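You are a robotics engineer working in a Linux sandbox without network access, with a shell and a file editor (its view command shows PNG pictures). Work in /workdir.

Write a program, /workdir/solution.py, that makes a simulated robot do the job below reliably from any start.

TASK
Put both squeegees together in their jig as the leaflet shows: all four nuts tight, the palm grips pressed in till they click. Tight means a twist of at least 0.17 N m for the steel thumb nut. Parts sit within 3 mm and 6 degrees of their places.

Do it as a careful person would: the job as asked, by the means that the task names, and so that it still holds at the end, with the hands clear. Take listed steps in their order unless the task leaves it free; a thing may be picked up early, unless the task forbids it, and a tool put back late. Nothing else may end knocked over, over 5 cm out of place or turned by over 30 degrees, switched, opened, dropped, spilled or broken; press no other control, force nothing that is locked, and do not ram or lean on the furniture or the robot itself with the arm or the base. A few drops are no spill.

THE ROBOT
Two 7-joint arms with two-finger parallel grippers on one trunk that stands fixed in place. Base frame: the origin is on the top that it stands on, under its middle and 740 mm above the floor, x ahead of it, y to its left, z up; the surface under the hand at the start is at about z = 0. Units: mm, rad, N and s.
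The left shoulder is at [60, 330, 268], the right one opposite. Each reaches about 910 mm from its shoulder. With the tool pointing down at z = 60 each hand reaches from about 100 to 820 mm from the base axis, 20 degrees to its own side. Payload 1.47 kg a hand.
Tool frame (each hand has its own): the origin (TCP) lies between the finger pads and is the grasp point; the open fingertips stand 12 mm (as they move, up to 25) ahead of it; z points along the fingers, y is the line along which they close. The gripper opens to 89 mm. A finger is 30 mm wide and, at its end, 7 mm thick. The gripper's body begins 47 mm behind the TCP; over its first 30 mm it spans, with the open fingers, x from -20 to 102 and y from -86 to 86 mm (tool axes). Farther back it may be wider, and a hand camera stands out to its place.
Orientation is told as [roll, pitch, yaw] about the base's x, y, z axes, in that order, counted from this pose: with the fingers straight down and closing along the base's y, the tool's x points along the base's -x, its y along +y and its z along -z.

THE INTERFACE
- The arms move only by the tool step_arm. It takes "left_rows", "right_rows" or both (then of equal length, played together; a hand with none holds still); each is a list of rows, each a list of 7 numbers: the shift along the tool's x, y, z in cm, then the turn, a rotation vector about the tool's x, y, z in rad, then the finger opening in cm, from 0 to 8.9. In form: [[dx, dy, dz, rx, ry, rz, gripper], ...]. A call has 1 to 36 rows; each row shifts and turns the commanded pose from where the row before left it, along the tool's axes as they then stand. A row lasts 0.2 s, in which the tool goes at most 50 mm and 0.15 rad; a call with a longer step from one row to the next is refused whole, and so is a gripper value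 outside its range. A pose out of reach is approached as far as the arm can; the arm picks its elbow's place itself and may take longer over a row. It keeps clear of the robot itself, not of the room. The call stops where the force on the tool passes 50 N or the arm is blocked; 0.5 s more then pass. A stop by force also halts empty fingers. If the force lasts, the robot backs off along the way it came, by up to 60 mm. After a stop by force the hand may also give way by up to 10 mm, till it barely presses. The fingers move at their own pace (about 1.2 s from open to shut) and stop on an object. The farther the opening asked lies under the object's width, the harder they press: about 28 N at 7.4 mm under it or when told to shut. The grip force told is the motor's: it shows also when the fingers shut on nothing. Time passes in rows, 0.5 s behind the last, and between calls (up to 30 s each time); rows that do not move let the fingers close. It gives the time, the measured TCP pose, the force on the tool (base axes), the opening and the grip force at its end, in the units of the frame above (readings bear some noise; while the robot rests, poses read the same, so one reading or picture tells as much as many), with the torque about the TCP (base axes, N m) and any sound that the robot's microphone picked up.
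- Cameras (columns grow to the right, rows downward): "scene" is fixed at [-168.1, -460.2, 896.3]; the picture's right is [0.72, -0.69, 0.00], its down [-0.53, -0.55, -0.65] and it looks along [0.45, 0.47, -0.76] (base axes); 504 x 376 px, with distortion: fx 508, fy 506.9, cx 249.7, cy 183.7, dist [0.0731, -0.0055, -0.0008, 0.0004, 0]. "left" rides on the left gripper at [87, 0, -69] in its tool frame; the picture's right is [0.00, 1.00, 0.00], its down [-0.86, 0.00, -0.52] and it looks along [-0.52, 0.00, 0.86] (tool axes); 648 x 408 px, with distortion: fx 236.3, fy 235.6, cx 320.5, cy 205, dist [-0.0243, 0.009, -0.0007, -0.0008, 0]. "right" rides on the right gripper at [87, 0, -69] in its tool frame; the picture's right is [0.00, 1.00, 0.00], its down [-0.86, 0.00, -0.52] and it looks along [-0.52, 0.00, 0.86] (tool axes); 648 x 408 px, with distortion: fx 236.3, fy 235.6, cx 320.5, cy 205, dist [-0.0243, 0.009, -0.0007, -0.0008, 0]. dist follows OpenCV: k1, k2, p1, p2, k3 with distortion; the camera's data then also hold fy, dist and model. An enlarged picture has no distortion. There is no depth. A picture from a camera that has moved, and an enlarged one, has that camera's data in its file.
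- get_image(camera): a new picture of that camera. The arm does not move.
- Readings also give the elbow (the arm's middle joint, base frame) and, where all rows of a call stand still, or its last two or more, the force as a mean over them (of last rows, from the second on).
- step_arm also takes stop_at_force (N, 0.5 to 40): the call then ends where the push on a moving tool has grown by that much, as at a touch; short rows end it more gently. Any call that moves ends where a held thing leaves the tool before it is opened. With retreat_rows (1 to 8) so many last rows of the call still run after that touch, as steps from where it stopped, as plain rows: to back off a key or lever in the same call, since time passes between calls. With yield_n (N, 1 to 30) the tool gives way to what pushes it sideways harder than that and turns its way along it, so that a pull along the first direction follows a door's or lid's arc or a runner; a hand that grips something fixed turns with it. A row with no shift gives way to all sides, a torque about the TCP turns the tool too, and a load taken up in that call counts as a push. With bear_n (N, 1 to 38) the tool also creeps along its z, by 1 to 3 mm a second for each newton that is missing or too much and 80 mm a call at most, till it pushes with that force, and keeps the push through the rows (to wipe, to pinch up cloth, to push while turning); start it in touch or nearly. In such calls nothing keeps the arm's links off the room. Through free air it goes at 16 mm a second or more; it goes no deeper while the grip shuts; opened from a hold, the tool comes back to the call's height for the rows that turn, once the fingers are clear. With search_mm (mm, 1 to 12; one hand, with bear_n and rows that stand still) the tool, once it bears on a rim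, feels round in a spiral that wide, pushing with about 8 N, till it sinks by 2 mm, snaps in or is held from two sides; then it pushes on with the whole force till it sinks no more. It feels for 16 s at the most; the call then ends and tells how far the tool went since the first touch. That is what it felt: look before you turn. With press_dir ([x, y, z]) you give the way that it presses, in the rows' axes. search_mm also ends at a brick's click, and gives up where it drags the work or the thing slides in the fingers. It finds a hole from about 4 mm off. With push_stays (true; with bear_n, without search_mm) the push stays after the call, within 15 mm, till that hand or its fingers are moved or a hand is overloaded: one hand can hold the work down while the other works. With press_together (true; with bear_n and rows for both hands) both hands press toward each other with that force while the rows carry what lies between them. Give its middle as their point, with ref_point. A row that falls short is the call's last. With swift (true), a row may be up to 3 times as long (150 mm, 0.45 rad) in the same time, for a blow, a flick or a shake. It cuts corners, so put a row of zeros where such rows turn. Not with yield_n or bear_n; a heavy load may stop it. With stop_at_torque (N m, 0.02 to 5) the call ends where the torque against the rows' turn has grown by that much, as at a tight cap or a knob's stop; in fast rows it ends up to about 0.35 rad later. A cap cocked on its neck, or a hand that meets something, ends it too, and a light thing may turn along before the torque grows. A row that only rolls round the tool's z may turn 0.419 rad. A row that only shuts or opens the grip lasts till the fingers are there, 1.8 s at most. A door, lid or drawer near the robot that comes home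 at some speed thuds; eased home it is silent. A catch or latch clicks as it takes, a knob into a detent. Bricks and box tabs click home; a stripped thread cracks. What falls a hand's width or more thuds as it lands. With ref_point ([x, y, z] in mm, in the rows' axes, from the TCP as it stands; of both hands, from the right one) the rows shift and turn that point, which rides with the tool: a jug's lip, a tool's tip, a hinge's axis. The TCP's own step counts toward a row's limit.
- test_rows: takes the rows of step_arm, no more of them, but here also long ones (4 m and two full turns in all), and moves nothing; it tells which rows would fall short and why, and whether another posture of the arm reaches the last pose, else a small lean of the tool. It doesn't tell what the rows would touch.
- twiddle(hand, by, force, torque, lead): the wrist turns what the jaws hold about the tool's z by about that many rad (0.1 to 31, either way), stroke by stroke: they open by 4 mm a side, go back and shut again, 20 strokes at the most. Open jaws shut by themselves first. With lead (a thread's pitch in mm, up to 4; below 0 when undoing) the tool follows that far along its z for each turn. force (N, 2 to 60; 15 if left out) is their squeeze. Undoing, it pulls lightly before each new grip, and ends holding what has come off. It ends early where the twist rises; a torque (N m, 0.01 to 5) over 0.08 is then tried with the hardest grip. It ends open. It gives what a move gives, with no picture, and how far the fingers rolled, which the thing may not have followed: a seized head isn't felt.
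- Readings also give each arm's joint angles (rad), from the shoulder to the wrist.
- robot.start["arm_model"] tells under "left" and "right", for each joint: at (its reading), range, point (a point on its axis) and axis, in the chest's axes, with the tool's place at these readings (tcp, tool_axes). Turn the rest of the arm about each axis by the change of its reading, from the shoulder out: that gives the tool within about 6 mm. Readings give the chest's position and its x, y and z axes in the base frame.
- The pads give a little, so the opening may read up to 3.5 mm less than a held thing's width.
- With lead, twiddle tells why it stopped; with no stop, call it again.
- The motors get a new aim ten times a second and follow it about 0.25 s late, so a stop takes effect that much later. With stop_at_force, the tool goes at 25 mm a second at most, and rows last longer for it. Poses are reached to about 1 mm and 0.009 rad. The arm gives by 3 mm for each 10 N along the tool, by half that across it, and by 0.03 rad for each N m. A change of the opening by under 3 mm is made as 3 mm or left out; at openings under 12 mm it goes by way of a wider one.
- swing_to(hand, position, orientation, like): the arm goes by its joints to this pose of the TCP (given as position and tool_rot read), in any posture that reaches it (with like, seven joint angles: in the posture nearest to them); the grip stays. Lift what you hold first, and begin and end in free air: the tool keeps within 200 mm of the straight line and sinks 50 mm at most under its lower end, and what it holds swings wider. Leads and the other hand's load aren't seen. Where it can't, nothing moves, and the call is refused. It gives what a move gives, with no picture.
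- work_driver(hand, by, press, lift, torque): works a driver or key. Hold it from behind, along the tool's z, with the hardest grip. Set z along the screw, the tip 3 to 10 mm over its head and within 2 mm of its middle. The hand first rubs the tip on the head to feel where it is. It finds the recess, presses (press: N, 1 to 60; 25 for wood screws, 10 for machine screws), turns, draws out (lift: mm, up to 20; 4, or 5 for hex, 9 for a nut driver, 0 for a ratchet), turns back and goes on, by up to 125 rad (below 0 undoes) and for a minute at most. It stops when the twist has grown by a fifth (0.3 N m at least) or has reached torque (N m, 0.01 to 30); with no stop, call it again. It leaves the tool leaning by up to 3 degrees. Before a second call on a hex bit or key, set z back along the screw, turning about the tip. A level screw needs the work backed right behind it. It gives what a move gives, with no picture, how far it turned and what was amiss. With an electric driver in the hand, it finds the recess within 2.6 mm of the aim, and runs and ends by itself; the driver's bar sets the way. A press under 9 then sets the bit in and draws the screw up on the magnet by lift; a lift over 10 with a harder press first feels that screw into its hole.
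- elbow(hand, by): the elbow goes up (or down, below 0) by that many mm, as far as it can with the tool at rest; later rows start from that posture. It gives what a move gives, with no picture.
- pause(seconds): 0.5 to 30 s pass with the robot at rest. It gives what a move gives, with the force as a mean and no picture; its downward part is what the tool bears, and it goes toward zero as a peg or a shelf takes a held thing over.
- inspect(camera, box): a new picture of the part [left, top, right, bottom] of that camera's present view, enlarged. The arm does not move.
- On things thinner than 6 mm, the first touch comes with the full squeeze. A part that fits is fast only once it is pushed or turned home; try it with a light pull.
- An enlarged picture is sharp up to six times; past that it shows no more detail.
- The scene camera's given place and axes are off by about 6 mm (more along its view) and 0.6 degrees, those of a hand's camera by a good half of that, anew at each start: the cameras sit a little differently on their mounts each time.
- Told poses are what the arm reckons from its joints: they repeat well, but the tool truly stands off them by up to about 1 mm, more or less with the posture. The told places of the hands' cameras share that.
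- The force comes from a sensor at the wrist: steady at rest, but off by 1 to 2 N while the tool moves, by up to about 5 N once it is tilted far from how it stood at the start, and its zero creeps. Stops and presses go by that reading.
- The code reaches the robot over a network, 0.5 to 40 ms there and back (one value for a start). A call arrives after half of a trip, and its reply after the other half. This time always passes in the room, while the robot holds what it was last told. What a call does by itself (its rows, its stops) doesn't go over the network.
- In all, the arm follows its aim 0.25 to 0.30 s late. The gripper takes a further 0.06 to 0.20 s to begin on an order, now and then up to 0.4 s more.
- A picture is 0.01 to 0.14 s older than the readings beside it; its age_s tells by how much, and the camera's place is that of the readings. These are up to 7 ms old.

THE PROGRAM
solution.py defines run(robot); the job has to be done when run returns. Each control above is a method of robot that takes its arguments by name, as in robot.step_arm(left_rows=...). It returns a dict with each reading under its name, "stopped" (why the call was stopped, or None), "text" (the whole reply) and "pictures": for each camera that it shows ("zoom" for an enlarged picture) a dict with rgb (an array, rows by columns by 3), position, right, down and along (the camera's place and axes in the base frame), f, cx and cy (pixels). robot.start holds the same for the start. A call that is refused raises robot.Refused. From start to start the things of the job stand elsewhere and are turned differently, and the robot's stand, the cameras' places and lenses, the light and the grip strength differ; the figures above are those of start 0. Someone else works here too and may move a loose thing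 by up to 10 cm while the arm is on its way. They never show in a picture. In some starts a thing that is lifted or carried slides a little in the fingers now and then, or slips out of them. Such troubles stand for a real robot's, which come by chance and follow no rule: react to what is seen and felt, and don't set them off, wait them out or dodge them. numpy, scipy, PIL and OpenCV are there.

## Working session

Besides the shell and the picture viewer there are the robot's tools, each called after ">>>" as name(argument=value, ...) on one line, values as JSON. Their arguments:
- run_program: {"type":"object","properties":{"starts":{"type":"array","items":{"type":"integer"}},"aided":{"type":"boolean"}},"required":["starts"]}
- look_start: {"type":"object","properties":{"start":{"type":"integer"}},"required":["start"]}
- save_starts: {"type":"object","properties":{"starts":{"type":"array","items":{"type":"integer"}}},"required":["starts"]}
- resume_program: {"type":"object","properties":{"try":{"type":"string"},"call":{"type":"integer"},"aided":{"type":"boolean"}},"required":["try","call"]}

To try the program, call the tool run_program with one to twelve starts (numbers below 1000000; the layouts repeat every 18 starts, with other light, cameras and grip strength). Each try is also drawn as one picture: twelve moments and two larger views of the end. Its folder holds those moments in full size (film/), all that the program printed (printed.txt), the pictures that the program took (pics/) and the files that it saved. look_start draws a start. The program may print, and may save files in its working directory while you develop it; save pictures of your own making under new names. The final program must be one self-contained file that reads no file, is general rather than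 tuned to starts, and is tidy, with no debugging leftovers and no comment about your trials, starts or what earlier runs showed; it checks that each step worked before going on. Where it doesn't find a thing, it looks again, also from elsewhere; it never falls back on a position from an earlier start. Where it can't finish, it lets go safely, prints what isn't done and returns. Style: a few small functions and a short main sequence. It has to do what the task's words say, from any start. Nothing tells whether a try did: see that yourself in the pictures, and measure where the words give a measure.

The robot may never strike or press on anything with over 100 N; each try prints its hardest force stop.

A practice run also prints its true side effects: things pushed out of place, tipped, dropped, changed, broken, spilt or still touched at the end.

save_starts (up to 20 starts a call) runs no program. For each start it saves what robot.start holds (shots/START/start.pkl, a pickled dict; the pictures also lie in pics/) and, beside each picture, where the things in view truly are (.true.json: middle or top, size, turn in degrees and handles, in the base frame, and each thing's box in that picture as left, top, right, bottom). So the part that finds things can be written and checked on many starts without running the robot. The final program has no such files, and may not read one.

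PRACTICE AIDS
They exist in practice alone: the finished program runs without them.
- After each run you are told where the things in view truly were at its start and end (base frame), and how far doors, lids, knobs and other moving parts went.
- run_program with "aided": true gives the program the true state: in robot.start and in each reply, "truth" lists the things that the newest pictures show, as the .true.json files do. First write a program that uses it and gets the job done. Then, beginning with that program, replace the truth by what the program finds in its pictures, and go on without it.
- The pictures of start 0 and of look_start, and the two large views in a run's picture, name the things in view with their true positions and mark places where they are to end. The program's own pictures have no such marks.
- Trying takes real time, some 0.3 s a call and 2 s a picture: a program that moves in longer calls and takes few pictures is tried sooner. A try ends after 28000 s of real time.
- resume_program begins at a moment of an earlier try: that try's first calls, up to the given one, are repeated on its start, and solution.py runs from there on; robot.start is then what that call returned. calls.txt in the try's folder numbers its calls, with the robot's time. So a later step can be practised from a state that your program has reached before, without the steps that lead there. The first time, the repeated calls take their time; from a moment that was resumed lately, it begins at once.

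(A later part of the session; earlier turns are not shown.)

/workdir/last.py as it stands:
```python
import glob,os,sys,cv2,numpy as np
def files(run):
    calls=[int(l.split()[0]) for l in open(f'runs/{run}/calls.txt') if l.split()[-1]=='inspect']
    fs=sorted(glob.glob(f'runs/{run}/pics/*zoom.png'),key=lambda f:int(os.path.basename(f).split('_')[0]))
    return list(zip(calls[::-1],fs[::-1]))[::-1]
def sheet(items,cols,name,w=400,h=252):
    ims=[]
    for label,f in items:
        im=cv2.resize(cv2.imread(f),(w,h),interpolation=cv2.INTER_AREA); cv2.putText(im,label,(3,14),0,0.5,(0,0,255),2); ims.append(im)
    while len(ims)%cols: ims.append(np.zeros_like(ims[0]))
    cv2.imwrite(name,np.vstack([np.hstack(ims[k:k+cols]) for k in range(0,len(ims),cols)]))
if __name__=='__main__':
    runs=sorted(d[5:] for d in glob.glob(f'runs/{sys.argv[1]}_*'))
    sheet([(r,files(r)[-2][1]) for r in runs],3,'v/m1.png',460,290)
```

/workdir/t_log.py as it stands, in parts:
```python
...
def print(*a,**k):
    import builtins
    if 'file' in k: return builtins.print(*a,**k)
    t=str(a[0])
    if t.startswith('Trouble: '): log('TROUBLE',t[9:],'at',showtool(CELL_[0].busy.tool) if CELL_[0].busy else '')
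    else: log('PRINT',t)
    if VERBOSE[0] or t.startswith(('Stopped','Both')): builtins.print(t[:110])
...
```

View /workdir/v/m3.png

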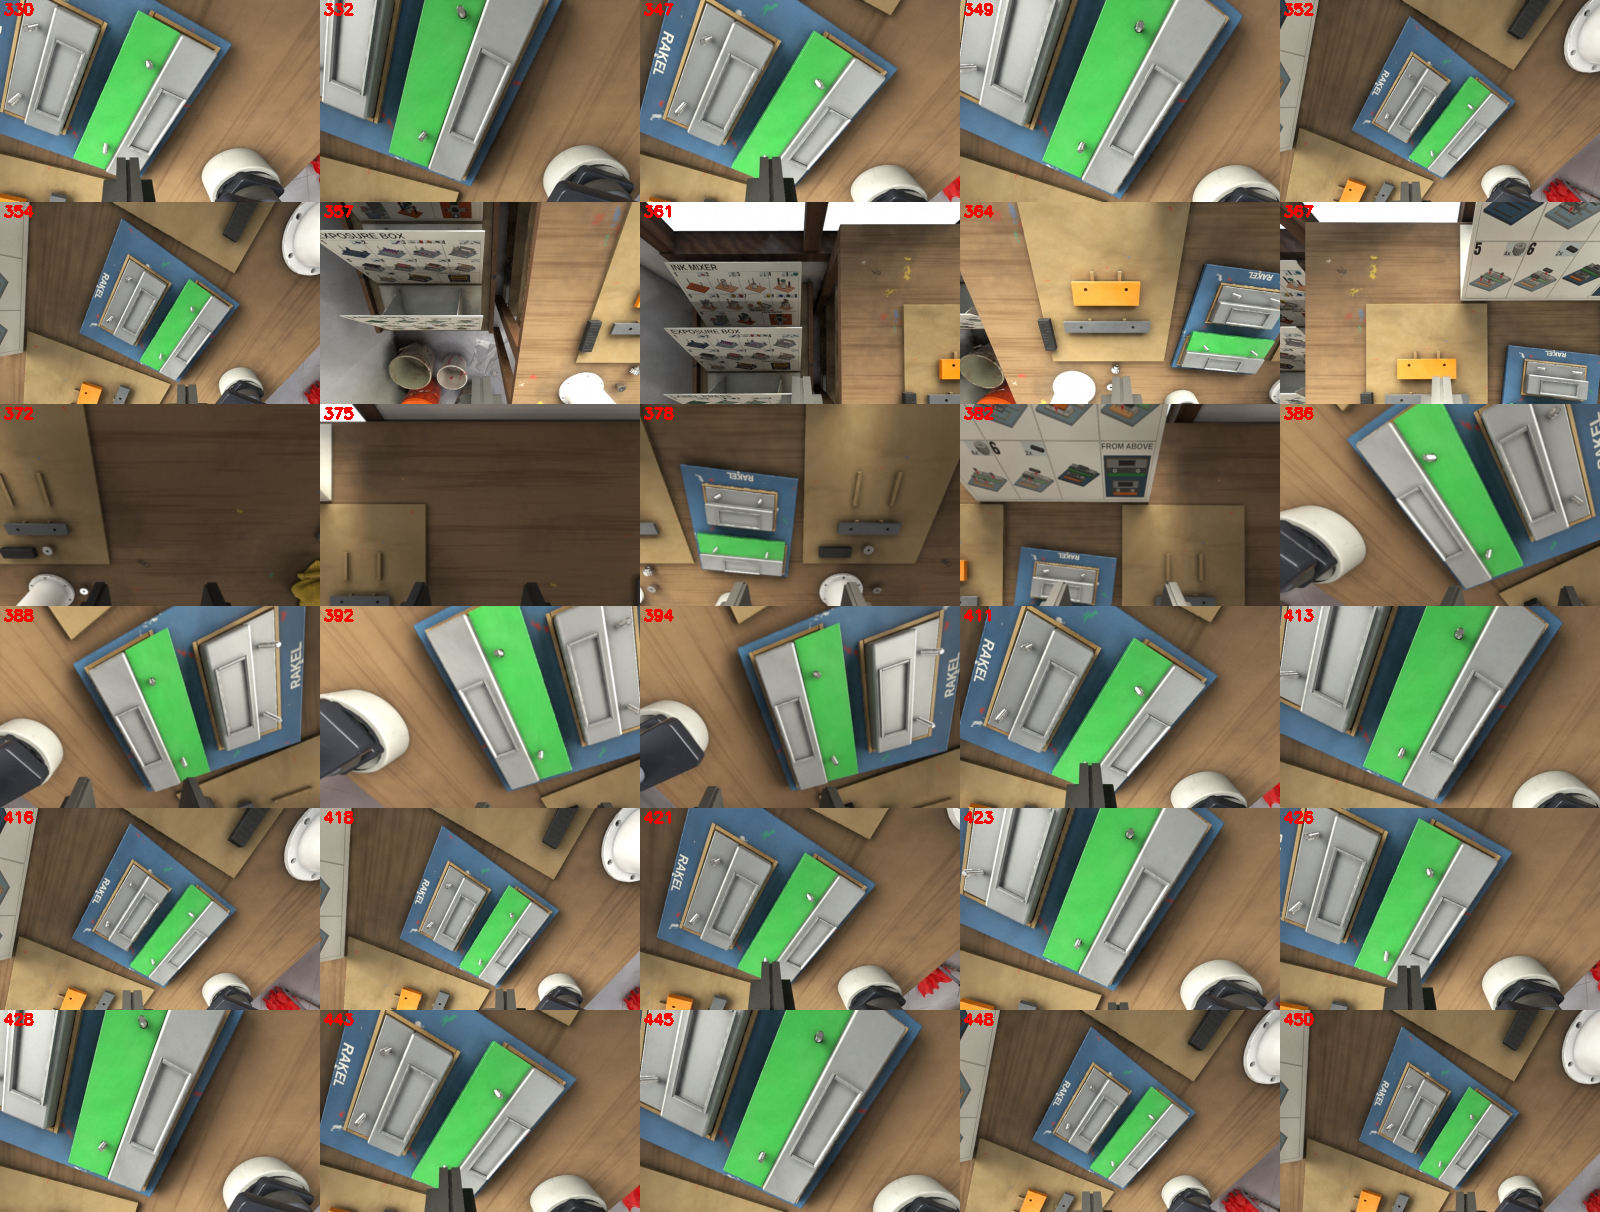

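```bash
cd /workdir && python - <<'E'
from last import *
f=dict(files('036_start908'))
print(sorted(f))
sheet([(str(c),f[c]) for c in (231,235,260,262,386,388)],2,'v/m1.png',800,504)
E
cat src/d_cell.py
```

```text
[13, 16, 19, 22, 27, 31, 34, 37, 42, 46, 49, 52, 56, 59, 65, 69, 72, 75, 79, 82, 87, 91, 94, 97, 102, 105, 108, 111, 114, 116, 121, 123, 129, 140, 144, 148, 157, 159, 165, 167, 174, 186, 190, 194, 207, 209, 213, 215, 222, 231, 235, 239, 260, 262, 265, 267, 271, 273, 277, 279, 286, 290, 292, 296, 298, 315, 317, 320, 322, 325, 327, 330, 332, 347, 349, 352, 354, 357, 361, 364, 367, 372, 375, 378, 382, 386, 388, 392, 394, 411, 413, 416, 418, 421, 423, 426, 428, 443, 445, 448, 450, 453, 455, 458, 460, 463, 465, 468, 470, 473, 476, 479, 483, 488, 492, 495, 499, 503, 505, 509, 511, 528, 530, 533, 535, 538, 540, 543, 545, 560, 562, 565, 567, 570, 574, 577, 580, 585, 589, 593, 597, 601, 603, 607, 609, 616, 628, 630, 634, 636, 653, 655, 658, 660, 666, 674, 677, 680, 698, 700, 705, 707, 713, 722, 725, 728, 744, 746, 749, 751, 758, 773, 775, 782, 792, 794, 799, 805, 807, 812, 821, 824, 827, 843, 845, 849, 851, 857, 873, 875, 881, 892, 895, 898, 912, 914, 917, 919, 925, 938, 940, 946, 954, 957, 960, 974, 976, 981, 983, 989, 1002, 1004, 1010, 1018, 1021, 1024, 1041, 1043, 1046, 1048, 1055, 1073, 1075, 1083, 1098, 1100, 1106, 1118, 1122, 1126, 1142, 1144, 1150, 1152, 1159, 1168, 1171, 1174, 1193, 1195, 1202, 1211, 1215, 1219]


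# ---------------------------------------------------------------- the two arms and what they know of the table

# The stances (distance, turn, pitch) from which a camera is measured
ALL_ROUND = (200, -2.3, 0), (230, -1.5, 0.45), (200, -0.4, -0.3), (260, 0.4, 0), (220, 1.5, 0.45), (220, 2.3, -0.3)


def gap(balls, tool, things):
    """The least distance between the balls of a hand at this pose and the things."""
    middles = carry(tool, balls[:, :3])
    return min([(thing.kind.shape.distance(carry(inv(thing.frame), middles)) - balls[:, 3]).min()
                for thing in things], default=np.inf)


class Cell:
    def __init__(self, robot):
        self.arms = [Arm(robot, "left"), Arm(robot, "right")]
        self.busy = None       # the arm that is not at rest
        self.guesses = []      # where loose things seem to lie
        self.leaflet = []
        self.assembly = []     # the jig, then the parts that are in their places
        self.filled = []       # the seats of those parts
        self.clearings = []    # where the rubbers lay: free room once they are taken
        self.bad_grasps = []   # poses of the tool that did not work out
        self.slid = []         # where things lay when they were slid, and how that was done
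        self.surveys = 0

    def solids(self, more=()):
        return [thing.solid() for thing in [*self.assembly, *more]]

    def heard_click(self):
        """Whether there has been a click since this was last asked."""
        heard = any(arm.clicked for arm in self.arms)
        for arm in self.arms:
            arm.clicked = False
        return heard

    def use(self, arm):
        """Sends the other arm out of the way."""
        if self.busy and self.busy is not arm:
            self.go(self.busy, self.busy.rest)
        self.busy = arm

    def way(self, arm, goal, then=()):
        """A clear way to goal, from which the poses in 'then' are in reach as well, or None."""
        self.use(arm)
        least = min(0, gap(arm.balls(), arm.aim, self.leaflet) - 1)
        for way in arm.routes(arm.raised(arm.aim), arm.raised(goal)):
            poses = [*way, goal, *then]
            clear = all(gap(arm.balls(), tool, self.leaflet) > least for tool in path(poses, 30, 0.2))
            if clear and arm.reaches(poses):
                return [*way, goal]
        return None

    def visit(self, arm, goal, then=()):
        """Goes to goal if there is a way. Tells whether there was."""
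        way = arm.effort(goal) < np.inf and self.way(arm, goal, then)
        if way:
            arm.move(*way)
            arm.ease_elbow()
        return bool(way)

    def go(self, arm, goal):
        """Goes to goal, if need be by way of easier poses."""
        detours = [at_height(arm.aim, 220), arm.easy_pose(arm.bearing(arm.aim[:3, 3]) / 2),
                   arm.easy_pose(arm.bearing(goal[:3, 3]))]
        if not (self.visit(arm, goal) or any(self.visit(arm, via) and self.visit(arm, goal) for via in detours)):
            raise Trouble(f"the {arm.side} arm finds no clear way")

    def get_ready(self):
        """Looks over the table, and measures how the hands' cameras sit on their mounts."""
        for arm in self.arms:
            arm.move(at_height(arm.aim, 340))
        for arm in self.arms:
            self.go(arm, arm.rest)
        waiting = self.arms
        while waiting:
            if self.surveys > 4:
                raise Trouble("the jig, the leaflet or the rubbers are not to be seen")
            self.survey()
            waiting = [arm for arm in waiting if not (self.leaflet and self.calibrate(arm))]
        self.survey()
        self.clearings = [guess.frame for guess in self.rubbers()]

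    def survey(self):
        """Looks over the table, each time from other places, for where things seem to lie around the jig."""
        x, y = ((250, 0), (250, 0), (330, 70), (290, -70))[self.surveys % 4]
        self.surveys += 1
        views = [arm.view() for arm, side, pitch in itertools.product(self.arms, (570, 130), (0, 0.55))
                 if self.visit(arm, tool_pose([x, arm.sign * (side + y), 330], np.pi, pitch))]
        found = search(views, KINDS, np.array([300, 0]), 900)
        for jig in (self.assembly + [thing for thing in found if thing.kind is JIG])[:1]:
            middle = jig.middle()
            self.guesses = [thing for thing in found
                            if -40 < thing.middle()[0] < 680 and abs(thing.middle()[1] - middle[1]) < 600
                            and all(np.linalg.norm(thing.middle()[:2] - arm.shoulder) > 70 for arm in self.arms)]
            self.leaflet = [Thing(LEAFLET, thing.frame @ LEAFLET_FACE)
                            for thing in search(views, [LEAFLET], middle + [250, 0, 0], 450, 0)
                            if thing.middle()[0] > middle[0] + 120 and abs(thing.middle()[1] - middle[1]) < 150
                            ][:1] or self.leaflet
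        for thing in self.assembly:
            self.explain(thing)

    def explain(self, thing):
        """Forgets the guesses that were this thing, or a part of it."""
        self.guesses = [guess for guess in self.guesses if guess.kind.colour != thing.kind.colour
                        or not (thing.covers(guess) or guess.covers(thing))]

    def likeliest(self, kind):
        return sorted((guess for guess in self.guesses if guess.kind is kind), key=lambda guess: -guess.score)

    def rubbers(self):
        return [guess for kind in RUBBERS.values() for guess in self.likeliest(kind)[:1]]

    def calibrate(self, arm):
        """Looks at a rubber from all round. Tells whether that gave the place of the arm's camera."""
        for guess in sorted(self.rubbers(), key=lambda thing: arm.effort(arm.stance(thing.middle(), 200, 0, 0))):
            stances = [arm.stance(guess.middle(), *how) for how in ALL_ROUND]
            views = [arm.view(guess.corners(25)) for tool in stances if self.visit(arm, tool)]
            for rough in search_near(guess, views, 25)[:1] if len(views) > 3 else []:
                box = Shape().box(*rough.kind.shape.boxes[0])
                error, frame, score = calibrate(box, rough.frame, views, 30)
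                if abs(frame[2, 3] - ON_STICKS) < 3.5:
                    rest, _, score = calibrate(box, at_height(frame, ON_STICKS), views, 0.001)
                    error = error @ rest
                if score > 0.37:
                    arm.mount = arm.mount @ error
                    return True
        return False

    def look(self, thing, doubt):
        """Two views, from either side, of a thing and of doubt (mm) around it."""
        aside = spin(UP * heading(thing.frame)) @ [30, 40, 0]
        distance = max(190, 1.15 * np.hypot(*thing.kind.size[:2]), 2.5 * doubt)
        stances = [(arm, arm.stance(thing.middle(), distance, turn, pitch), -4 * pitch + 0.5 * (arm is not self.busy))
                   for arm in self.arms for turn in (0, -0.8, 0.8, -1.6, 1.6) for pitch in (0, -0.3, -0.55)]
        for arm, tool, _ in sorted(stances, key=lambda stance: stance[0].effort(stance[1]) + stance[2]):
            step = 50 * tool[:3, 1] if thing.kind in (NUT, JIG) else aside
            sides = [arm.raised(shifted(tool, k * step)) for k in (-1, 1)]
            if self.visit(arm, sides[0], sides[1:]):
                first = arm.view(thing.corners(doubt + 5))
                arm.move(sides[1])
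                return [first, arm.view(thing.corners(doubt + 5))]
        return []

    def examine(self, guess, others, fallen):
        views = self.look(guess, 22)
        thing = recognise(guess, views, 22, others, fallen) if views else None
        ribs = thing and thing.kind is NUT and any(grip.covers(thing) and grip.score > 0.75
                                                   for grip in self.likeliest(PALM_GRIP))
        return None if ribs else thing

    def locate(self, guess, others, fallen):
        """The thing that was guessed at, where it seemed to lie or some way from there, or None."""
        thing = self.examine(guess, others, fallen)
        views = self.look(guess, 130) if thing is None and guess.score > 0.7 else []
        alike = [part for part in self.assembly[1:] if part.kind.colour == guess.kind.colour]
        near = [rough for rough in search_near(guess, views, 130) if not any(part.covers(rough) for part in alike)][:2]
        if views and fallen and guess.score >= HANDLED:
            best = max(recognise_by_edges(guess, views, 108, others, fallen), key=lambda rough: rough.score)
            near.insert(0, Thing(best.kind, best.frame, HANDLED))
        return thing or next(filter(None, (self.examine(rough, others, fallen) for rough in near)), None)

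    def find(self, kind, places=()):
        """A loose thing of this kind, seen from close by. If none shows on the table, the places are tried too."""
        for attempt in range(5):
            try:
                if attempt:
                    self.survey()
                    self.guesses += [Thing(kind, frame, LEFT_THERE) for frame in places if attempt == 2]
                for guess in [guess for guess in self.likeliest(kind)[:5] if guess.score > 0.6 - 0.1 * attempt]:
                    fallen = kind is not JIG and (guess.score >= HANDLED or attempt > 2)
                    thing = self.locate(guess, self.solids(self.leaflet * kind.small), fallen)
                    guess.score = min(guess.score, 0.71)
                    if thing:
                        self.guesses.remove(guess)
                        self.explain(thing)
                        return thing
            except Trouble as trouble:
                print(f"{trouble}: looking again")
        thing = next(filter(None, self.comb(kind)), None) if kind.small else None
        if thing is None:
            raise Trouble(f"no {kind.name} is to be seen")
        return thing

    def comb(self, kind):
        """What close looks show on each bit of the jig, where a small grey thing doesn't stand out."""
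        for x, y in itertools.product(range(-88, 89, 44), repeat=2):
            guess = Thing(kind, self.assembly[0].frame @ pose([x, y, 30]), HANDLED)
            yield self.examine(guess, self.solids(self.leaflet), True)

    def correct(self, base, views, screens=()):
        """Takes the exact pose of the jig or a holder from the views. Tells whether they show it."""
        others = [*screens, *(thing.solid() for thing in self.assembly if thing is not base)]
        fits = [fit(base.kind.shape, base.frame, views, reach, lying_play(0.5, 0.001), others)
                for reach in (1.5, 4) if views]
        frame, score = max(fits, key=lambda found: found[1], default=(None, 0))
        if score > base.kind.clear - 0.05:
            base.frame = frame
        return frame is base.frame

    def follow_jig(self):
        """Looks for the jig again and, if it was moved, moves what is known of its parts along."""
        jig = self.assembly[0]
        found = self.locate(Thing(JIG, jig.frame, LEFT_THERE), self.solids()[1:], False)
        if found and 5 < np.abs(found.corners() - jig.corners())[:, :2].max() < 160:
            jig.frame = laid_flat(found.frame, 0)
            for seat in self.filled:
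                seat.part.frame = seat.frame()
```

View /workdir/v/m1.png

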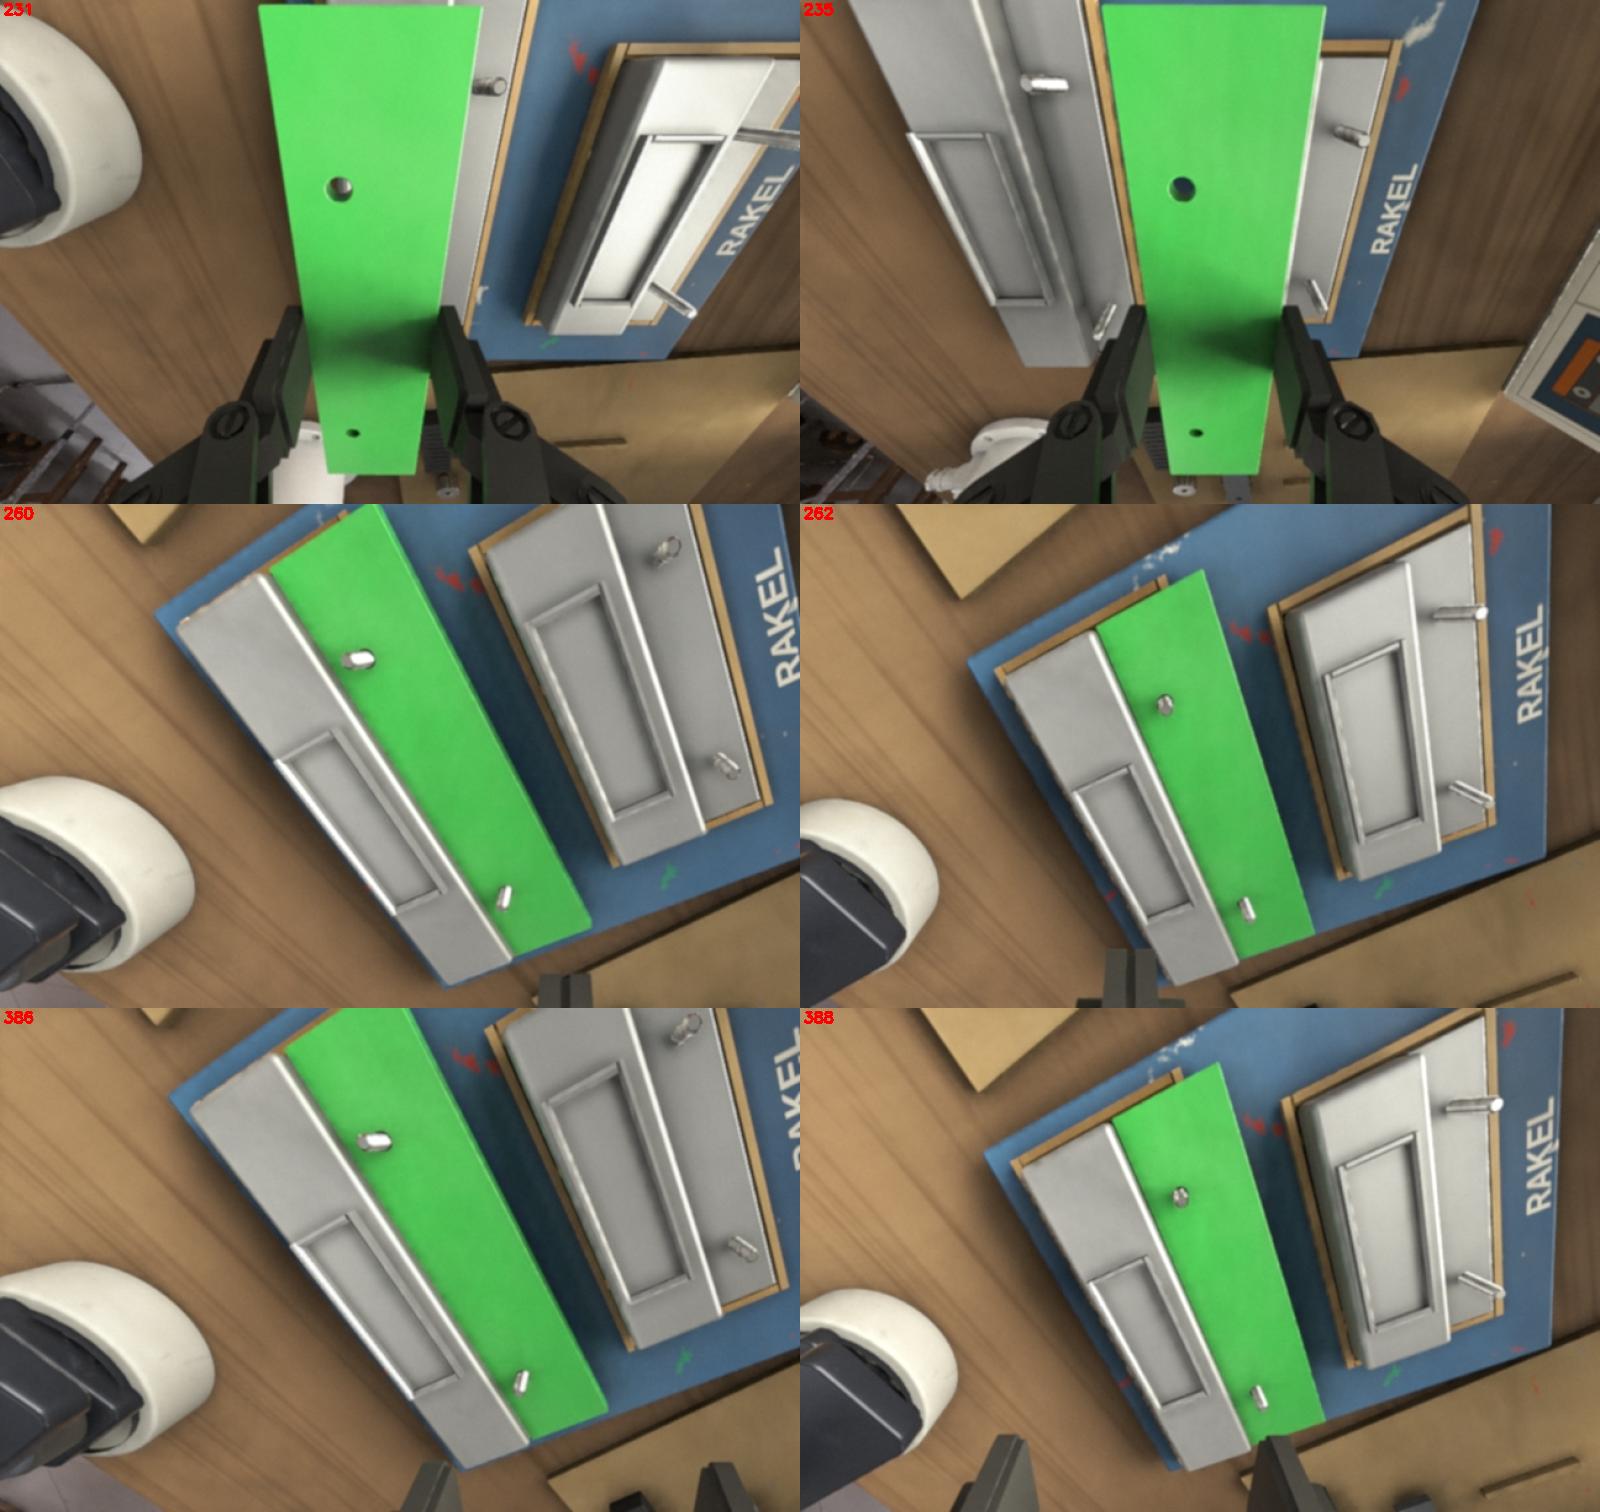

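```bash
cd /workdir && cat src/b_vision.py; cat dev.py | head -60
```

```text
# ---------------------------------------------------------------- shapes

class Shape:
    """Points along the edges of a thing, made up of boxes and upright cylinders."""

    def __init__(self):
        self.edges = np.zeros((0, 14))    # point, tangent, the two faces' normals, rounding, weight
        self.boxes = np.zeros((0, 2, 3))
        self.drums = []

    def add(self, points, tangent, face_a, face_b, rounding=0.0, weight=1.0):
        columns = [np.broadcast_to(v, points.shape) for v in (points, tangent, face_a, face_b)]
        extra = np.broadcast_to([rounding, weight], (len(points), 2))
        self.edges = np.vstack([self.edges, np.hstack(columns + [extra])])
        return self

    def line(self, start, end, face_a, face_b, rounding=0.0, weight=1.0, pitch=3.0):
        start, end = np.array(start, float), np.array(end, float)
        length = np.linalg.norm(end - start)
        count = max(1, int(length / pitch))
        shares = (np.arange(count)[:, None] + 0.5) / count
        return self.add(start + shares * (end - start), (end - start) / length, face_a, face_b, rounding, weight)

    def box(self, low, high, rounding=0.0, weight=1.0, pitch=3.0, foot=0.5):
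        self.boxes = np.vstack([self.boxes, [[np.add(low, 0.3 * rounding), np.subtract(high, 0.3 * rounding)]]])
        core = np.array([np.add(low, rounding), np.subtract(high, rounding)])
        for along, i, j in itertools.product(range(3), (0, 1), (0, 1)):
            a, b = [k for k in range(3) if k != along]
            ends = core.copy()
            ends[:, a], ends[:, b] = core[i, a], core[j, b]
            faces = np.eye(3)[a] * (2 * i - 1), np.eye(3)[b] * (2 * j - 1)
            self.line(*ends, *faces, rounding, weight * (foot if faces[1][2] < 0 else 1), pitch)
        return self

    def ring(self, x, y, z, radius, facing=1, hollow=False, weight=1.0, count=16):
        angle = np.arange(count) * 2 * np.pi / count
        out = np.stack([np.cos(angle), np.sin(angle), 0 * angle], 1)
        side = UP * facing if hollow else out
        return self.add([x, y, z] + radius * out, np.cross(UP, out), UP * facing, side, 0, weight)

    def drum(self, x, y, low, high, radius, weight=1.0):
        self.drums.append((x, y, low, high, radius, weight))
        return self

    def seen_from(self, eye):
        """Points, tangents and weights of the edges that show from eye."""
        point, tangent, face_a, face_b = (self.edges[:, k:k + 3] for k in (0, 3, 6, 9))
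        rounding, weight = self.edges[:, 12], self.edges[:, 13]
        ray = unit(eye - point)
        front_a, front_b = (ray * face_a).sum(1) > 0, (ray * face_b).sum(1) > 0
        shown = np.where(rounding > 0, front_a != front_b, front_a | front_b) & (weight > 0)
        out = unit(np.cross(tangent, ray))
        out *= np.sign((out * (face_a + face_b)).sum(1))[:, None]
        found = [np.hstack([point + out * rounding[:, None], tangent, weight[:, None]])[shown]]
        for x, y, low, high, radius, weight in self.drums:
            side = unit(np.cross(UP, eye - [x, y, 0])) * radius
            found += [[[*([x, y, z] + sign * side), *UP, weight]]
                      for z in np.arange(low + 0.75, high, 1.5) for sign in (-1, 1)]
        found = np.vstack(found)
        found = found[~self.hides(found[:, :3], eye, -0.3)]
        return found[:, :3], found[:, 3:6], found[:, 6]

    def hides(self, points, eye, margin):
        """Which of the points lie behind or within this shape, grown by margin."""
        ray = eye - points
        ray = np.where(np.abs(ray) < 1e-9, 1e-9, ray)
        ends = (self.boxes[None] + [[-margin], [margin]] - points[:, None, None]) / ray[:, None, None]
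        enter, leave = ends.min(2).max(2), ends.max(2).min(2)
        hidden = ((leave > np.maximum(enter, 0)) & (enter < 1)).any(1)
        for x, y, low, high, radius, _ in self.drums:
            ends = (np.array([low - margin, high + margin]) - points[:, 2:]) / ray[:, 2:]
            enter, leave = np.maximum(ends.min(1), 0), ends.max(1)
            off = points[:, :2] - [x, y]
            nearest = np.clip(-(off * ray[:, :2]).sum(1) / (ray[:, :2] ** 2).sum(1), enter, leave)
            gap = np.linalg.norm(off + nearest[:, None] * ray[:, :2], axis=1)
            hidden |= (leave > enter) & (gap < radius + margin)
        return hidden

    def distance(self, points):
        """How far each of the points lies outside of this shape."""
        drums = [[(x - r, y - r, low), (x + r, y + r, high)] for x, y, low, high, r, _ in self.drums]
        low, high = np.array([*self.boxes, *drums]).transpose(1, 0, 2)
        outside = np.maximum(np.maximum(low - points[:, None], points[:, None] - high), 0)
        return np.linalg.norm(outside, axis=2).min(1)


def finger_shape(opening):
    shape, tip = Shape(), tip_reach(opening)
    for sign in (-1, 1):
        for depth, start, end in ((7.5, tip, -50), (17, tip - 18, -50), (34, tip - 42, -70)):
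            near, far = sorted((sign * opening / 2, sign * (opening / 2 + depth)))
            shape.box((-15, near, end), (15, far, start), weight=0, pitch=99)
    return shape.box((-20, -86, -120), (36, 86, -44), weight=0, pitch=99)


# ---------------------------------------------------------------- fitting shapes to pictures

def camera_frame(picture):
    axes = np.array([picture["right"], picture["down"], picture["along"]]).T
    return pose(picture["position"], Rotation.from_matrix(axes).as_matrix())


class View:
    """A picture, the pose of its camera, and the things (shape, pose) that block the sight."""

    def __init__(self, picture, camera, screens):
        self.rgb = picture["rgb"]
        self.f, self.middle = picture["f"], np.array([picture["cx"], picture["cy"]])
        self.camera, self.screens = camera, screens
        self.tones = cv2.GaussianBlur(self.rgb.astype(np.float32) + 20, (0, 0), 1.0)

    def project(self, points):
        local = carry(inv(self.camera), points)
        return local[..., :2] / np.maximum(local[..., 2:], 1) * self.f + self.middle

    def shows(self, points, others=()):
        pixel = self.project(points)
        shown = ((pixel > 3) & (pixel < np.array(self.rgb.shape[1::-1]) - 4)).all(1)
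        for shape, frame in [*self.screens, *others]:
            shown &= ~shape.hides(carry(inv(frame), points), carry(inv(frame), self.camera[:3, 3]), 1.0)
        return shown

    def sample(self, image, pixels):
        return cv2.remap(image, pixels.astype(np.float32), None, cv2.INTER_LINEAR, borderMode=cv2.BORDER_REPLICATE)


STEPS = 20


def edge_profiles(shape, frame, view, span, others):
    """For each shown edge point: its place, the direction across it, and how edge-like the
    picture is at offsets from -span to span (mm) in that direction."""
    eye = view.camera[:3, 3]
    points, tangents, weights = shape.seen_from(carry(inv(frame), eye))
    points, tangents = carry(frame, points), tangents @ frame[:3, :3].T
    across = np.cross(tangents, unit(points - eye))
    keep = view.shows(points, others) & (np.linalg.norm(across, axis=1) > 0.3)
    points, tangents, weights, across = points[keep], tangents[keep], weights[keep], unit(across[keep])
    if len(points) == 0:
        return points, across, weights, np.zeros((0, 2 * STEPS + 1))
    pixel = view.project(points)
    along, normal = view.project(points + tangents) - pixel, view.project(points + across) - pixel
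    scale = np.linalg.norm(normal, axis=1)[:, None, None]
    centres = pixel[:, None] + np.linspace(-span, span, 2 * STEPS + 1)[:, None] * normal[:, None]
    half = normal[:, None] / scale * np.maximum(1.0, scale * span / STEPS * 0.7)
    change = sum(view.sample(view.tones, centres + k * along[:, None] + half)
                 - view.sample(view.tones, centres + k * along[:, None] - half) for k in (-0.6, -0.2, 0.2, 0.6)) / 4
    change /= view.sample(view.tones, centres).mean(1, keepdims=True)
    grey = change.mean(2)
    strength = np.sqrt(grey ** 2 + 4 * ((change - grey[..., None]) ** 2).mean(2))
    return points, across, weights, strength


def gather(shape, frame, views, span, others):
    """Edge profiles of all views, with how each point moves across its edge as the pose changes."""
    found = [edge_profiles(shape, frame, view, span, others) for view in views]
    points, across, weights, strength = (np.concatenate(column) for column in zip(*found))
    slopes = np.hstack([across, np.cross(points - frame[:3, 3], across)])
    owner = np.concatenate([np.full(len(item[0]), k) for k, item in enumerate(found)])
    return points, slopes, weights, strength, owner


def crests(strength, span, width):
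    """The offset of the edge that each point is drawn to, and how clear that edge is (0 to 1)."""
    offsets = np.linspace(-span, span, 2 * STEPS + 1)
    before, here, after = strength[:, :-2], strength[:, 1:-1], strength[:, 2:]
    clear = clearness(strength)[:, 1:-1] * (here >= before) * (here > after)
    best = (clear * np.sqrt(here) / (1 + (offsets[1:-1] / width) ** 2)).argmax(1)
    before, here, after, clear = (v[np.arange(len(best)), best] for v in (before, here, after, clear))
    fine = 0.5 * (before - after) / np.minimum(before - 2 * here + after, -1e-9)
    return offsets[best + 1] + np.clip(fine, -1, 1) * span / STEPS, clear


def clearness(strength):
    floor = 0.012 + 2 * np.percentile(strength, 25)
    return strength ** 2 / (strength ** 2 + floor ** 2)


def slide(shape, frame, views, reach, moves, others):
    """The best of a grid of mixes of three moves, none of which shifts an edge by more than reach (mm)."""
    points, slopes, weights, strength, _ = gather(shape, frame, views, 2 * reach, others)
    if len(points) < 8:
        return frame
    moves = moves * np.minimum(1, reach / (np.abs(slopes @ moves).max(0) + 1e-9))
    grid = np.array(list(itertools.product(np.linspace(-1, 1, 13), repeat=3)))
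    index = np.clip(np.rint(slopes @ moves @ grid.T / (2 * reach) * STEPS) + STEPS, 0, 2 * STEPS).astype(int)
    merit = clearness(strength) + np.sqrt(strength / np.maximum(strength.max(1, keepdims=True), 0.05))
    total = weights @ np.take_along_axis(merit, index, 1) * (1 - 0.005 * (grid ** 2).sum(1))
    return nudged(frame, moves @ grid[total.argmax()])


def fit(shape, frame, views, reach, play, others=(), axes=np.eye(3)):
    """Fits a shape to the edges in the views, from a pose that is within reach (mm) of the true one.
    play is the doubt about that pose along and about the axes (mm, rad). Returns the pose and the
    share of its edges that were found."""
    prior, moves = frame, np.kron(np.eye(2), axes) * play
    loose = np.array(play) > [1, 1, 1, 0.04, 0.04, 0.04]
    searches = [free for free in ([0, 1, 5], [0, 1, 2], [2, 3, 4]) if loose[free].all()] or [[0, 2, 4]]
    while reach > 1.5:
        for free in searches:
            frame = slide(shape, frame, views, reach, 2 * moves[:, free], others)
        reach /= 2
    stiffness = inv(moves @ moves.T)
    pixel = np.mean([np.linalg.norm(frame[:3, 3] - view.camera[:3, 3]) / view.f for view in views])
    score = 0.0
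    for width in (2.0, 1.5, 1.0, 0.7, 0.5, 0.4, 0.3, 0.3):
        width = max(width, 0.8 * pixel)
        points, slopes, weights, strength, _ = gather(shape, frame, views, 2 * width + 1, others)
        if len(points) < 8:
            return frame, 0.0
        offset, clear = crests(strength, 2 * width + 1, width)
        trust = weights * clear / (1 + (offset / width) ** 2) ** 2 / (4 * width) ** 2
        pull = slopes.T @ (trust * offset) - stiffness @ pose_change(prior, frame)
        frame = nudged(frame, np.linalg.solve((slopes.T * trust) @ slopes + stiffness, pull))
        score = np.average(clear / (1 + (offset / (2 * width)) ** 4), weights=weights)
    return frame, score


def lying_play(height, tilt):
    """The play of a thing that lies somewhere, with this doubt about its height and its tilt."""
    return 30, 30, height, tilt, tilt, 0.2


def calibrate(shape, frame, views, doubt):
    """How the camera truly sits on its mount, from several views of one level box whose height is known
    within doubt (mm). Returns that error, the box's pose, and the share of its edges that were found."""
    corners, told = np.array(list(itertools.product(*shape.boxes[0].T))), [view.camera for view in views]
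    fits = [fit(shape, frame, [view], 12, lying_play(6, 0.01))[0] for view in views]
    seen = [carry(inv(view.camera) @ found, corners) for view, found in zip(views, fits)]

    def unpack(x):
        return pose(x[:3], spin(x[3:6] / 100)), nudged(frame, np.r_[x[6:9], 0, 0, x[9] / 100])

    def misses(x):
        error, place = unpack(x)
        return np.r_[np.ravel([carry(camera @ error, points) - carry(place, corners)
                               for camera, points in zip(told, seen)]), 2 * x[3:6], 0.2 * x[:3], x[8] / doubt]

    error, frame = unpack(least_squares(misses, np.zeros(10), loss="soft_l1").x)
    stiffness = 4 * np.diag(np.array([4, 4, 4, 0.012, 0.012, 0.012, *lying_play(doubt, 2e-5)]) ** -2)
    for width in (2, 1.5, 1, 0.7, 0.5, 0.4, 0.3, 0.3):
        for view, camera in zip(views, told):
            view.camera = camera @ error
        points, slopes, weights, strength, owner = gather(shape, frame, views, 2 * width + 1, ())
        offset, clear = crests(strength, 2 * width + 1, width)
        cameras, across = np.array([view.camera for view in views])[owner], slopes[:, :3]
        moves = across, np.cross(points - cameras[:, :3, 3], across)
        slopes = np.hstack([-np.einsum("ni,nij->nj", move, cameras[:, :3, :3]) for move in moves] + [slopes])
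        trust = weights * clear / (1 + (offset / width) ** 2) ** 2
        pull = slopes.T @ (trust * offset) - stiffness @ np.r_[error[:3, 3], turn_of(error), np.zeros(6)]
        step = np.linalg.solve((slopes.T * trust) @ slopes + stiffness, pull)
        error, frame = error @ pose(step[:3], spin(step[3:6])), nudged(frame, step[6:])
    return error, frame, np.average(clear / (1 + (offset / 0.8) ** 4), weights=weights)
import pickle,glob
for f in ('a_geom','b_vision','b_models','b_search','c_arm','d_cell','e_plan','f_main'): exec(open(f'/workdir/src/{f}.py').read())
np.set_printoptions(precision=2,suppress=True,linewidth=170)
def mkview(e,err=np.eye(4)):
    tool=camera_frame(e['pic'])@inv(e['mount'])
    return View(e['pic'],e['tool']@e['mount']@err,[(finger_shape(e['width']),tool)])
def overlay(view,items,scale=1):
    im=cv2.resize(view.rgb[:,:,::-1].copy(),None,fx=scale,fy=scale,interpolation=cv2.INTER_CUBIC)
    for shape,frame in items:
        p,t,w=shape.seen_from(carry(inv(frame),view.camera[:3,3])); p=carry(frame,p); ok=view.shows(p)
        for u,v in (view.project(p[ok])+0.5)*scale-0.5: cv2.circle(im,(int(u*16),int(v*16)),12,(0,0,255),-1,cv2.LINE_AA,4)
    return im
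def montage(ims,cols,name='v/m1.png'):
    H=max(i.shape[0] for i in ims); W=max(i.shape[1] for i in ims); M=np.zeros(((len(ims)+cols-1)//cols*H,cols*W,3),np.uint8)
    for k,i in enumerate(ims): M[k//cols*H:k//cols*H+i.shape[0],k%cols*W:k%cols*W+i.shape[1]]=i
    cv2.imwrite(name,M)
def true_frame(t):
    return flat([*t['centre'][:2],t['foot_top_z'][0]],np.radians(t['yaw']))
def show(T):
    l,y=lean_and_yaw(T[:3,:3]); return f"{T[:3,3]} yaw {np.degrees(y):.2f} lean {np.degrees(l[:2])}"
def calibrate_dev(shape,frame,views,verbose=False):
    err=np.eye(4)
    own=[fit(shape,frame,[v],reach=12,play=(6,0.01))[0] for v in views]
    from scipy.optimize import least_squares
    corners=np.array(list(itertools.product(*shape.boxes[0].T)))
    def res(x):
        E=pose(x[:3],spin(x[3:6])); T=nudged(frame,np.r_[x[6:8],0,0,0,x[8]])
        return np.r_[np.concatenate([(carry(v.told@E@inv(v.camera)@o,corners)-carry(T,corners)).ravel() for v,o in zip(views,own)]),x[3:6]*200]
    x=least_squares(res,np.zeros(9),loss='soft_l1',x_scale=[1,1,1,.01,.01,.01,1,1,.01]).x
    err=pose(x[:3],spin(x[3:6])); frame=nudged(frame,np.r_[x[6:8],0,0,0,x[8]])
    if verbose: print('  coarse',x[:3],np.degrees(x[3:6]))
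    for width in (2,1.5,1,0.7,0.5,0.4,0.3,0.3):
        for v in views: v.camera=v.told@err
        points,slopes,weights,strength,owner=gather(shape,frame,views,2*width+1,())
        offset,clear=crests(strength,2*width+1,width)
        cams=np.array([v.camera for v in views])[owner]; across=slopes[:,:3]
        Jc=-np.hstack([np.einsum('ni,nij->nj',a,cams[:,:3,:3]) for a in(across,np.cross(points-cams[:,:3,3],across))])
        J=np.hstack([Jc,slopes]); trust=weights*clear/(1+(offset/width)**2)**2
        K=np.diag(np.array([4,4,4,.005,.005,.005,30,30,0.003,.00002,.00002,1])**-2.)*4
        step=np.linalg.solve((J.T*trust)@J+K,J.T@(trust*offset)-K@np.r_[err[:3,3],turn_of(err),np.zeros(6)])
        err=err@pose(step[:3],spin(step[3:6])); frame=nudged(frame,step[6:])
    for v in views: v.camera=v.told@err
    return err,frame
def load(s,run='007'): return pickle.load(open(f'runs/{run}_start{s}/data.pkl','rb'))
def calibs(D,verbose=False):
    out={}
    for side in('left','right'):
        es=[e for e in D['data'] if e['side']==side and e['tag'].startswith('calib')]
        t=[t for t in D['truth'] if t['name']==es[0]['tag'][6:]][0]
        shape=plate_shape(t['size'][0],48,9,9); views=[mkview(e) for e in es]
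        err,frame=calibrate_dev(shape,true_frame(t),views,verbose); out[side]=err
        if verbose:
            print(side,err[:3,3],np.degrees(turn_of(err)),'part',show(frame),t['centre'])
            for v in views:
                T,sc=fit(shape,frame,[v],reach=1,play=(3,0.02)); d=inv(frame)@T; print('     ',d[:3,3],np.degrees(turn_of(d)),round(sc,2))
    return out

def kind_for(name):
    size='long' if 'long' in name or 'green' in name else 'short'
    for key,K in (('holder',HOLDERS),('strip',STRIPS),('rubber',RUBBERS)):
```

```bash
cd /workdir && cat src/b_models.py; cat runs/036_start908/pics/$(ls runs/036_start908/pics | grep zoom.json | head -1)
```

```text
# ---------------------------------------------------------------- the things of the job
# Each thing's frame lies in the middle of its underside, x along it, y towards its back.

LENGTHS = {"short": 140, "long": 200}
POCKET_Y = {"short": -53.2, "long": 68.8}
JIG_TOP, LIP, BLOCK, RIM, STUD_TIP = 18.0, 7.0, 22.0, 25.8, 34.0
STUD_Y, SOCKET_Y = -23.5, 17.1
ON_STICKS = 15.0        # the height at which the rubbers are laid out
RIB_PITCH = 7.4         # on a palm grip's top
NUT_HEIGHT = 18.0
NUT_SLANTS = 0.0, 1.1, np.pi / 2, np.pi     # it rests on its collar, on two rims, on its side or on its head
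NUT_LEANS = 1.9, 2.4                        # or leans on something


def stud_xs(length):
    return -0.3 * length, 0.3 * length


def holder_shape(length):
    shape = Shape().box((-length / 2, -7.5, 0), (length / 2, 37.5, BLOCK), rounding=3)
    shape.box((-length / 2, -37.5, 0), (length / 2, -4, LIP), rounding=1)
    shape.box((-43.5, SOCKET_Y - 16.5, BLOCK), (43.5, SOCKET_Y + 16.5, RIM), weight=0.6, foot=0.3)
    mouth = [(40.4 * x, SOCKET_Y + 13.4 * y, RIM) for x, y in ((-1, -1), (1, -1), (1, 1), (-1, 1))]
    for k in range(4):
        shape.line(mouth[k - 1], mouth[k], UP, UP, weight=0.6)
    for x in stud_xs(length):
        shape.drum(x, STUD_Y, LIP, STUD_TIP - 1.5, 2.9, weight=0.6)
        shape.ring(x, STUD_Y, STUD_TIP, 2.0, hollow=True, weight=0.6, count=10)
    return shape


def plate_shape(length, width, height, hole_y):
    shape = Shape().box((-length / 2, -width / 2, 0), (length / 2, width / 2, height))
    for x in stud_xs(length):
        shape.ring(x, hole_y, height, 3.3, hollow=True, weight=2)
    return shape


def jig_shape():
    shape = Shape().box((-115, -125, 0), (115, 125, JIG_TOP), rounding=0.8, pitch=6, foot=0.2)
    for size, y in POCKET_Y.items():
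        x = LENGTHS[size] / 2 + 0.75
        for front in (y - 43.5, y + 38.25):
            shape.box((-x - 5.25, front, JIG_TOP), (x + 5.25, front + 5.25, JIG_TOP + 5), weight=0.3, pitch=5, foot=1)
        for left in (-x - 5.25, x):     # only the end walls tell which way round the jig stands
            shape.box((left, y - 38.25, JIG_TOP), (left + 5.25, y + 38.25, JIG_TOP + 5), weight=1.5, pitch=4, foot=1)
    return shape


def nut_sides():
    shape = Shape().drum(0, 0, 6, NUT_HEIGHT, 11.5).drum(0, 0, 0, 6, 8.4)
    for angle in np.arange(12) * np.pi / 6:
        out = spin(UP * angle)[0]
        shape.line(11.5 * out + 7 * UP, 11.5 * out + 17 * UP, out, out, weight=0.5, pitch=2)
    return shape


def nut_shape():
    shape = nut_sides()
    for z, radius, facing, count in ((NUT_HEIGHT, 11.3, 1, 48), (6, 11.3, -1, 48), (0, 8.2, -1, 32)):
        shape.ring(0, 0, z, radius, facing, count=count, weight=1 if facing > 0 else 0.6)
    shape.ring(0, 0, NUT_HEIGHT, 3.3, hollow=True, weight=2, count=24)
    return shape.ring(0, 0, 0, 3.3, facing=-1, hollow=True, weight=2, count=24)


def grip_shape():
    shape = Shape().box((-40, -13, 0), (40, 13, 16), rounding=1.2, pitch=2)
    for rib, side in itertools.product(np.arange(-4.5, 5) * RIB_PITCH, (-1.4, 1.4)):
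        shape.line((rib + side, -10, 16.3), (rib + side, 10, 16.3), UP, UP, weight=0.25, pitch=4)
    return shape


class Kind:
    """A kind of thing. hold is where the fingertips take it: y, height, and its width there.
    clear is the least score at which it counts as recognised."""

    def __init__(self, name, shape, size, colour, hold=None, reversible=False, clear=0.55):
        self.name, self.shape, self.size, self.colour = name, shape, np.array(size, float), colour
        self.hold, self.reversible, self.clear = hold, reversible, clear
        self.small = size[0] < 100
        self.core = np.mgrid[-0.46:0.46:12j, -0.35:0.35:3j, 0.25:0.25:1j].reshape(3, -1).T * size

    def middle(self, frame):
        return carry(frame, UP * self.size[2] / 2)

    def corners(self, frame, margin=0.0):
        low = self.size * [-0.5, -0.5, 0] - margin
        return carry(frame, list(itertools.product(*zip(low, low + self.size + 2 * margin))))


class Thing:
    """Where a thing of some kind lies, or seems to lie. score tells how well the pictures bear that out."""

    def __init__(self, kind, frame, score=1.0):
        self.kind, self.frame, self.score = kind, frame, score

    def middle(self):
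        return self.kind.middle(self.frame)

    def corners(self, margin=0.0):
        return self.kind.corners(self.frame, margin)

    def solid(self):
        return self.kind.shape, self.frame

    def covers(self, other):
        """Whether the other's middle lies within this one's outline."""
        off = (other.middle() - self.middle()) @ self.frame[:3, :3]
        return (np.abs(off) < self.kind.size / 2 + [4, 4, 25]).all()


HANDLED, LEFT_THERE = 1.9, 2.0     # the scores of a thing that a hand has been at, or has left at its place

LEAFLET = Kind("leaflet", Shape().box((-218, -8, -20), (218, 200, 305), weight=0, pitch=999), (420, 30, 0), "grey")
LEAFLET_FACE = pose([0, -15, 0], spin([-0.46, 0, 0]))       # it leans back from the strip that is seen of its foot
JIG = Kind("jig", jig_shape(), (230, 250, 23), "blue", clear=0.45)
NUT = Kind("thumb nut", nut_shape(), (24, 24, NUT_HEIGHT), "grey", (0, 8.5, 23), clear=0.62)
PALM_GRIP = Kind("palm grip", grip_shape(), (80, 26, 16), "grey", (0, 7.5, 26), reversible=True, clear=0.38)
HOLDERS = {size: Kind(f"{size} holder", holder_shape(length), (length, 75, STUD_TIP), "grey", (15, 8.5, 45))
           for size, length in LENGTHS.items()}
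RUBBERS = {size: Kind(f"{colour} rubber", plate_shape(LENGTHS[size], 48, 9, 9), (LENGTHS[size], 48, 9), colour,
                      (0, 2.0, 48))
           for size, colour in (("short", "orange"), ("long", "green"))}
STRIPS = {size: Kind(f"{size} clamp strip", plate_shape(length, 26, 8, 0), (length, 26, 8), "grey", (0, 2.0, 26),
                     reversible=True)
          for size, length in LENGTHS.items()}
PLATES = [*RUBBERS.values(), *STRIPS.values()]      # alike on both faces
KINDS = [JIG, *HOLDERS.values(), *PLATES, PALM_GRIP, NUT]
{"position": [337.3, 569.2, 399.4], "right": [-0.0007, -1.0, -0.0043], "down": [-0.8557, -0.0017, 0.5176], "along": [-0.5176, 0.0041, -0.8557], "f": 352.3, "cx": 317.8, "cy": 312.0, "age_s": 0.084}
```

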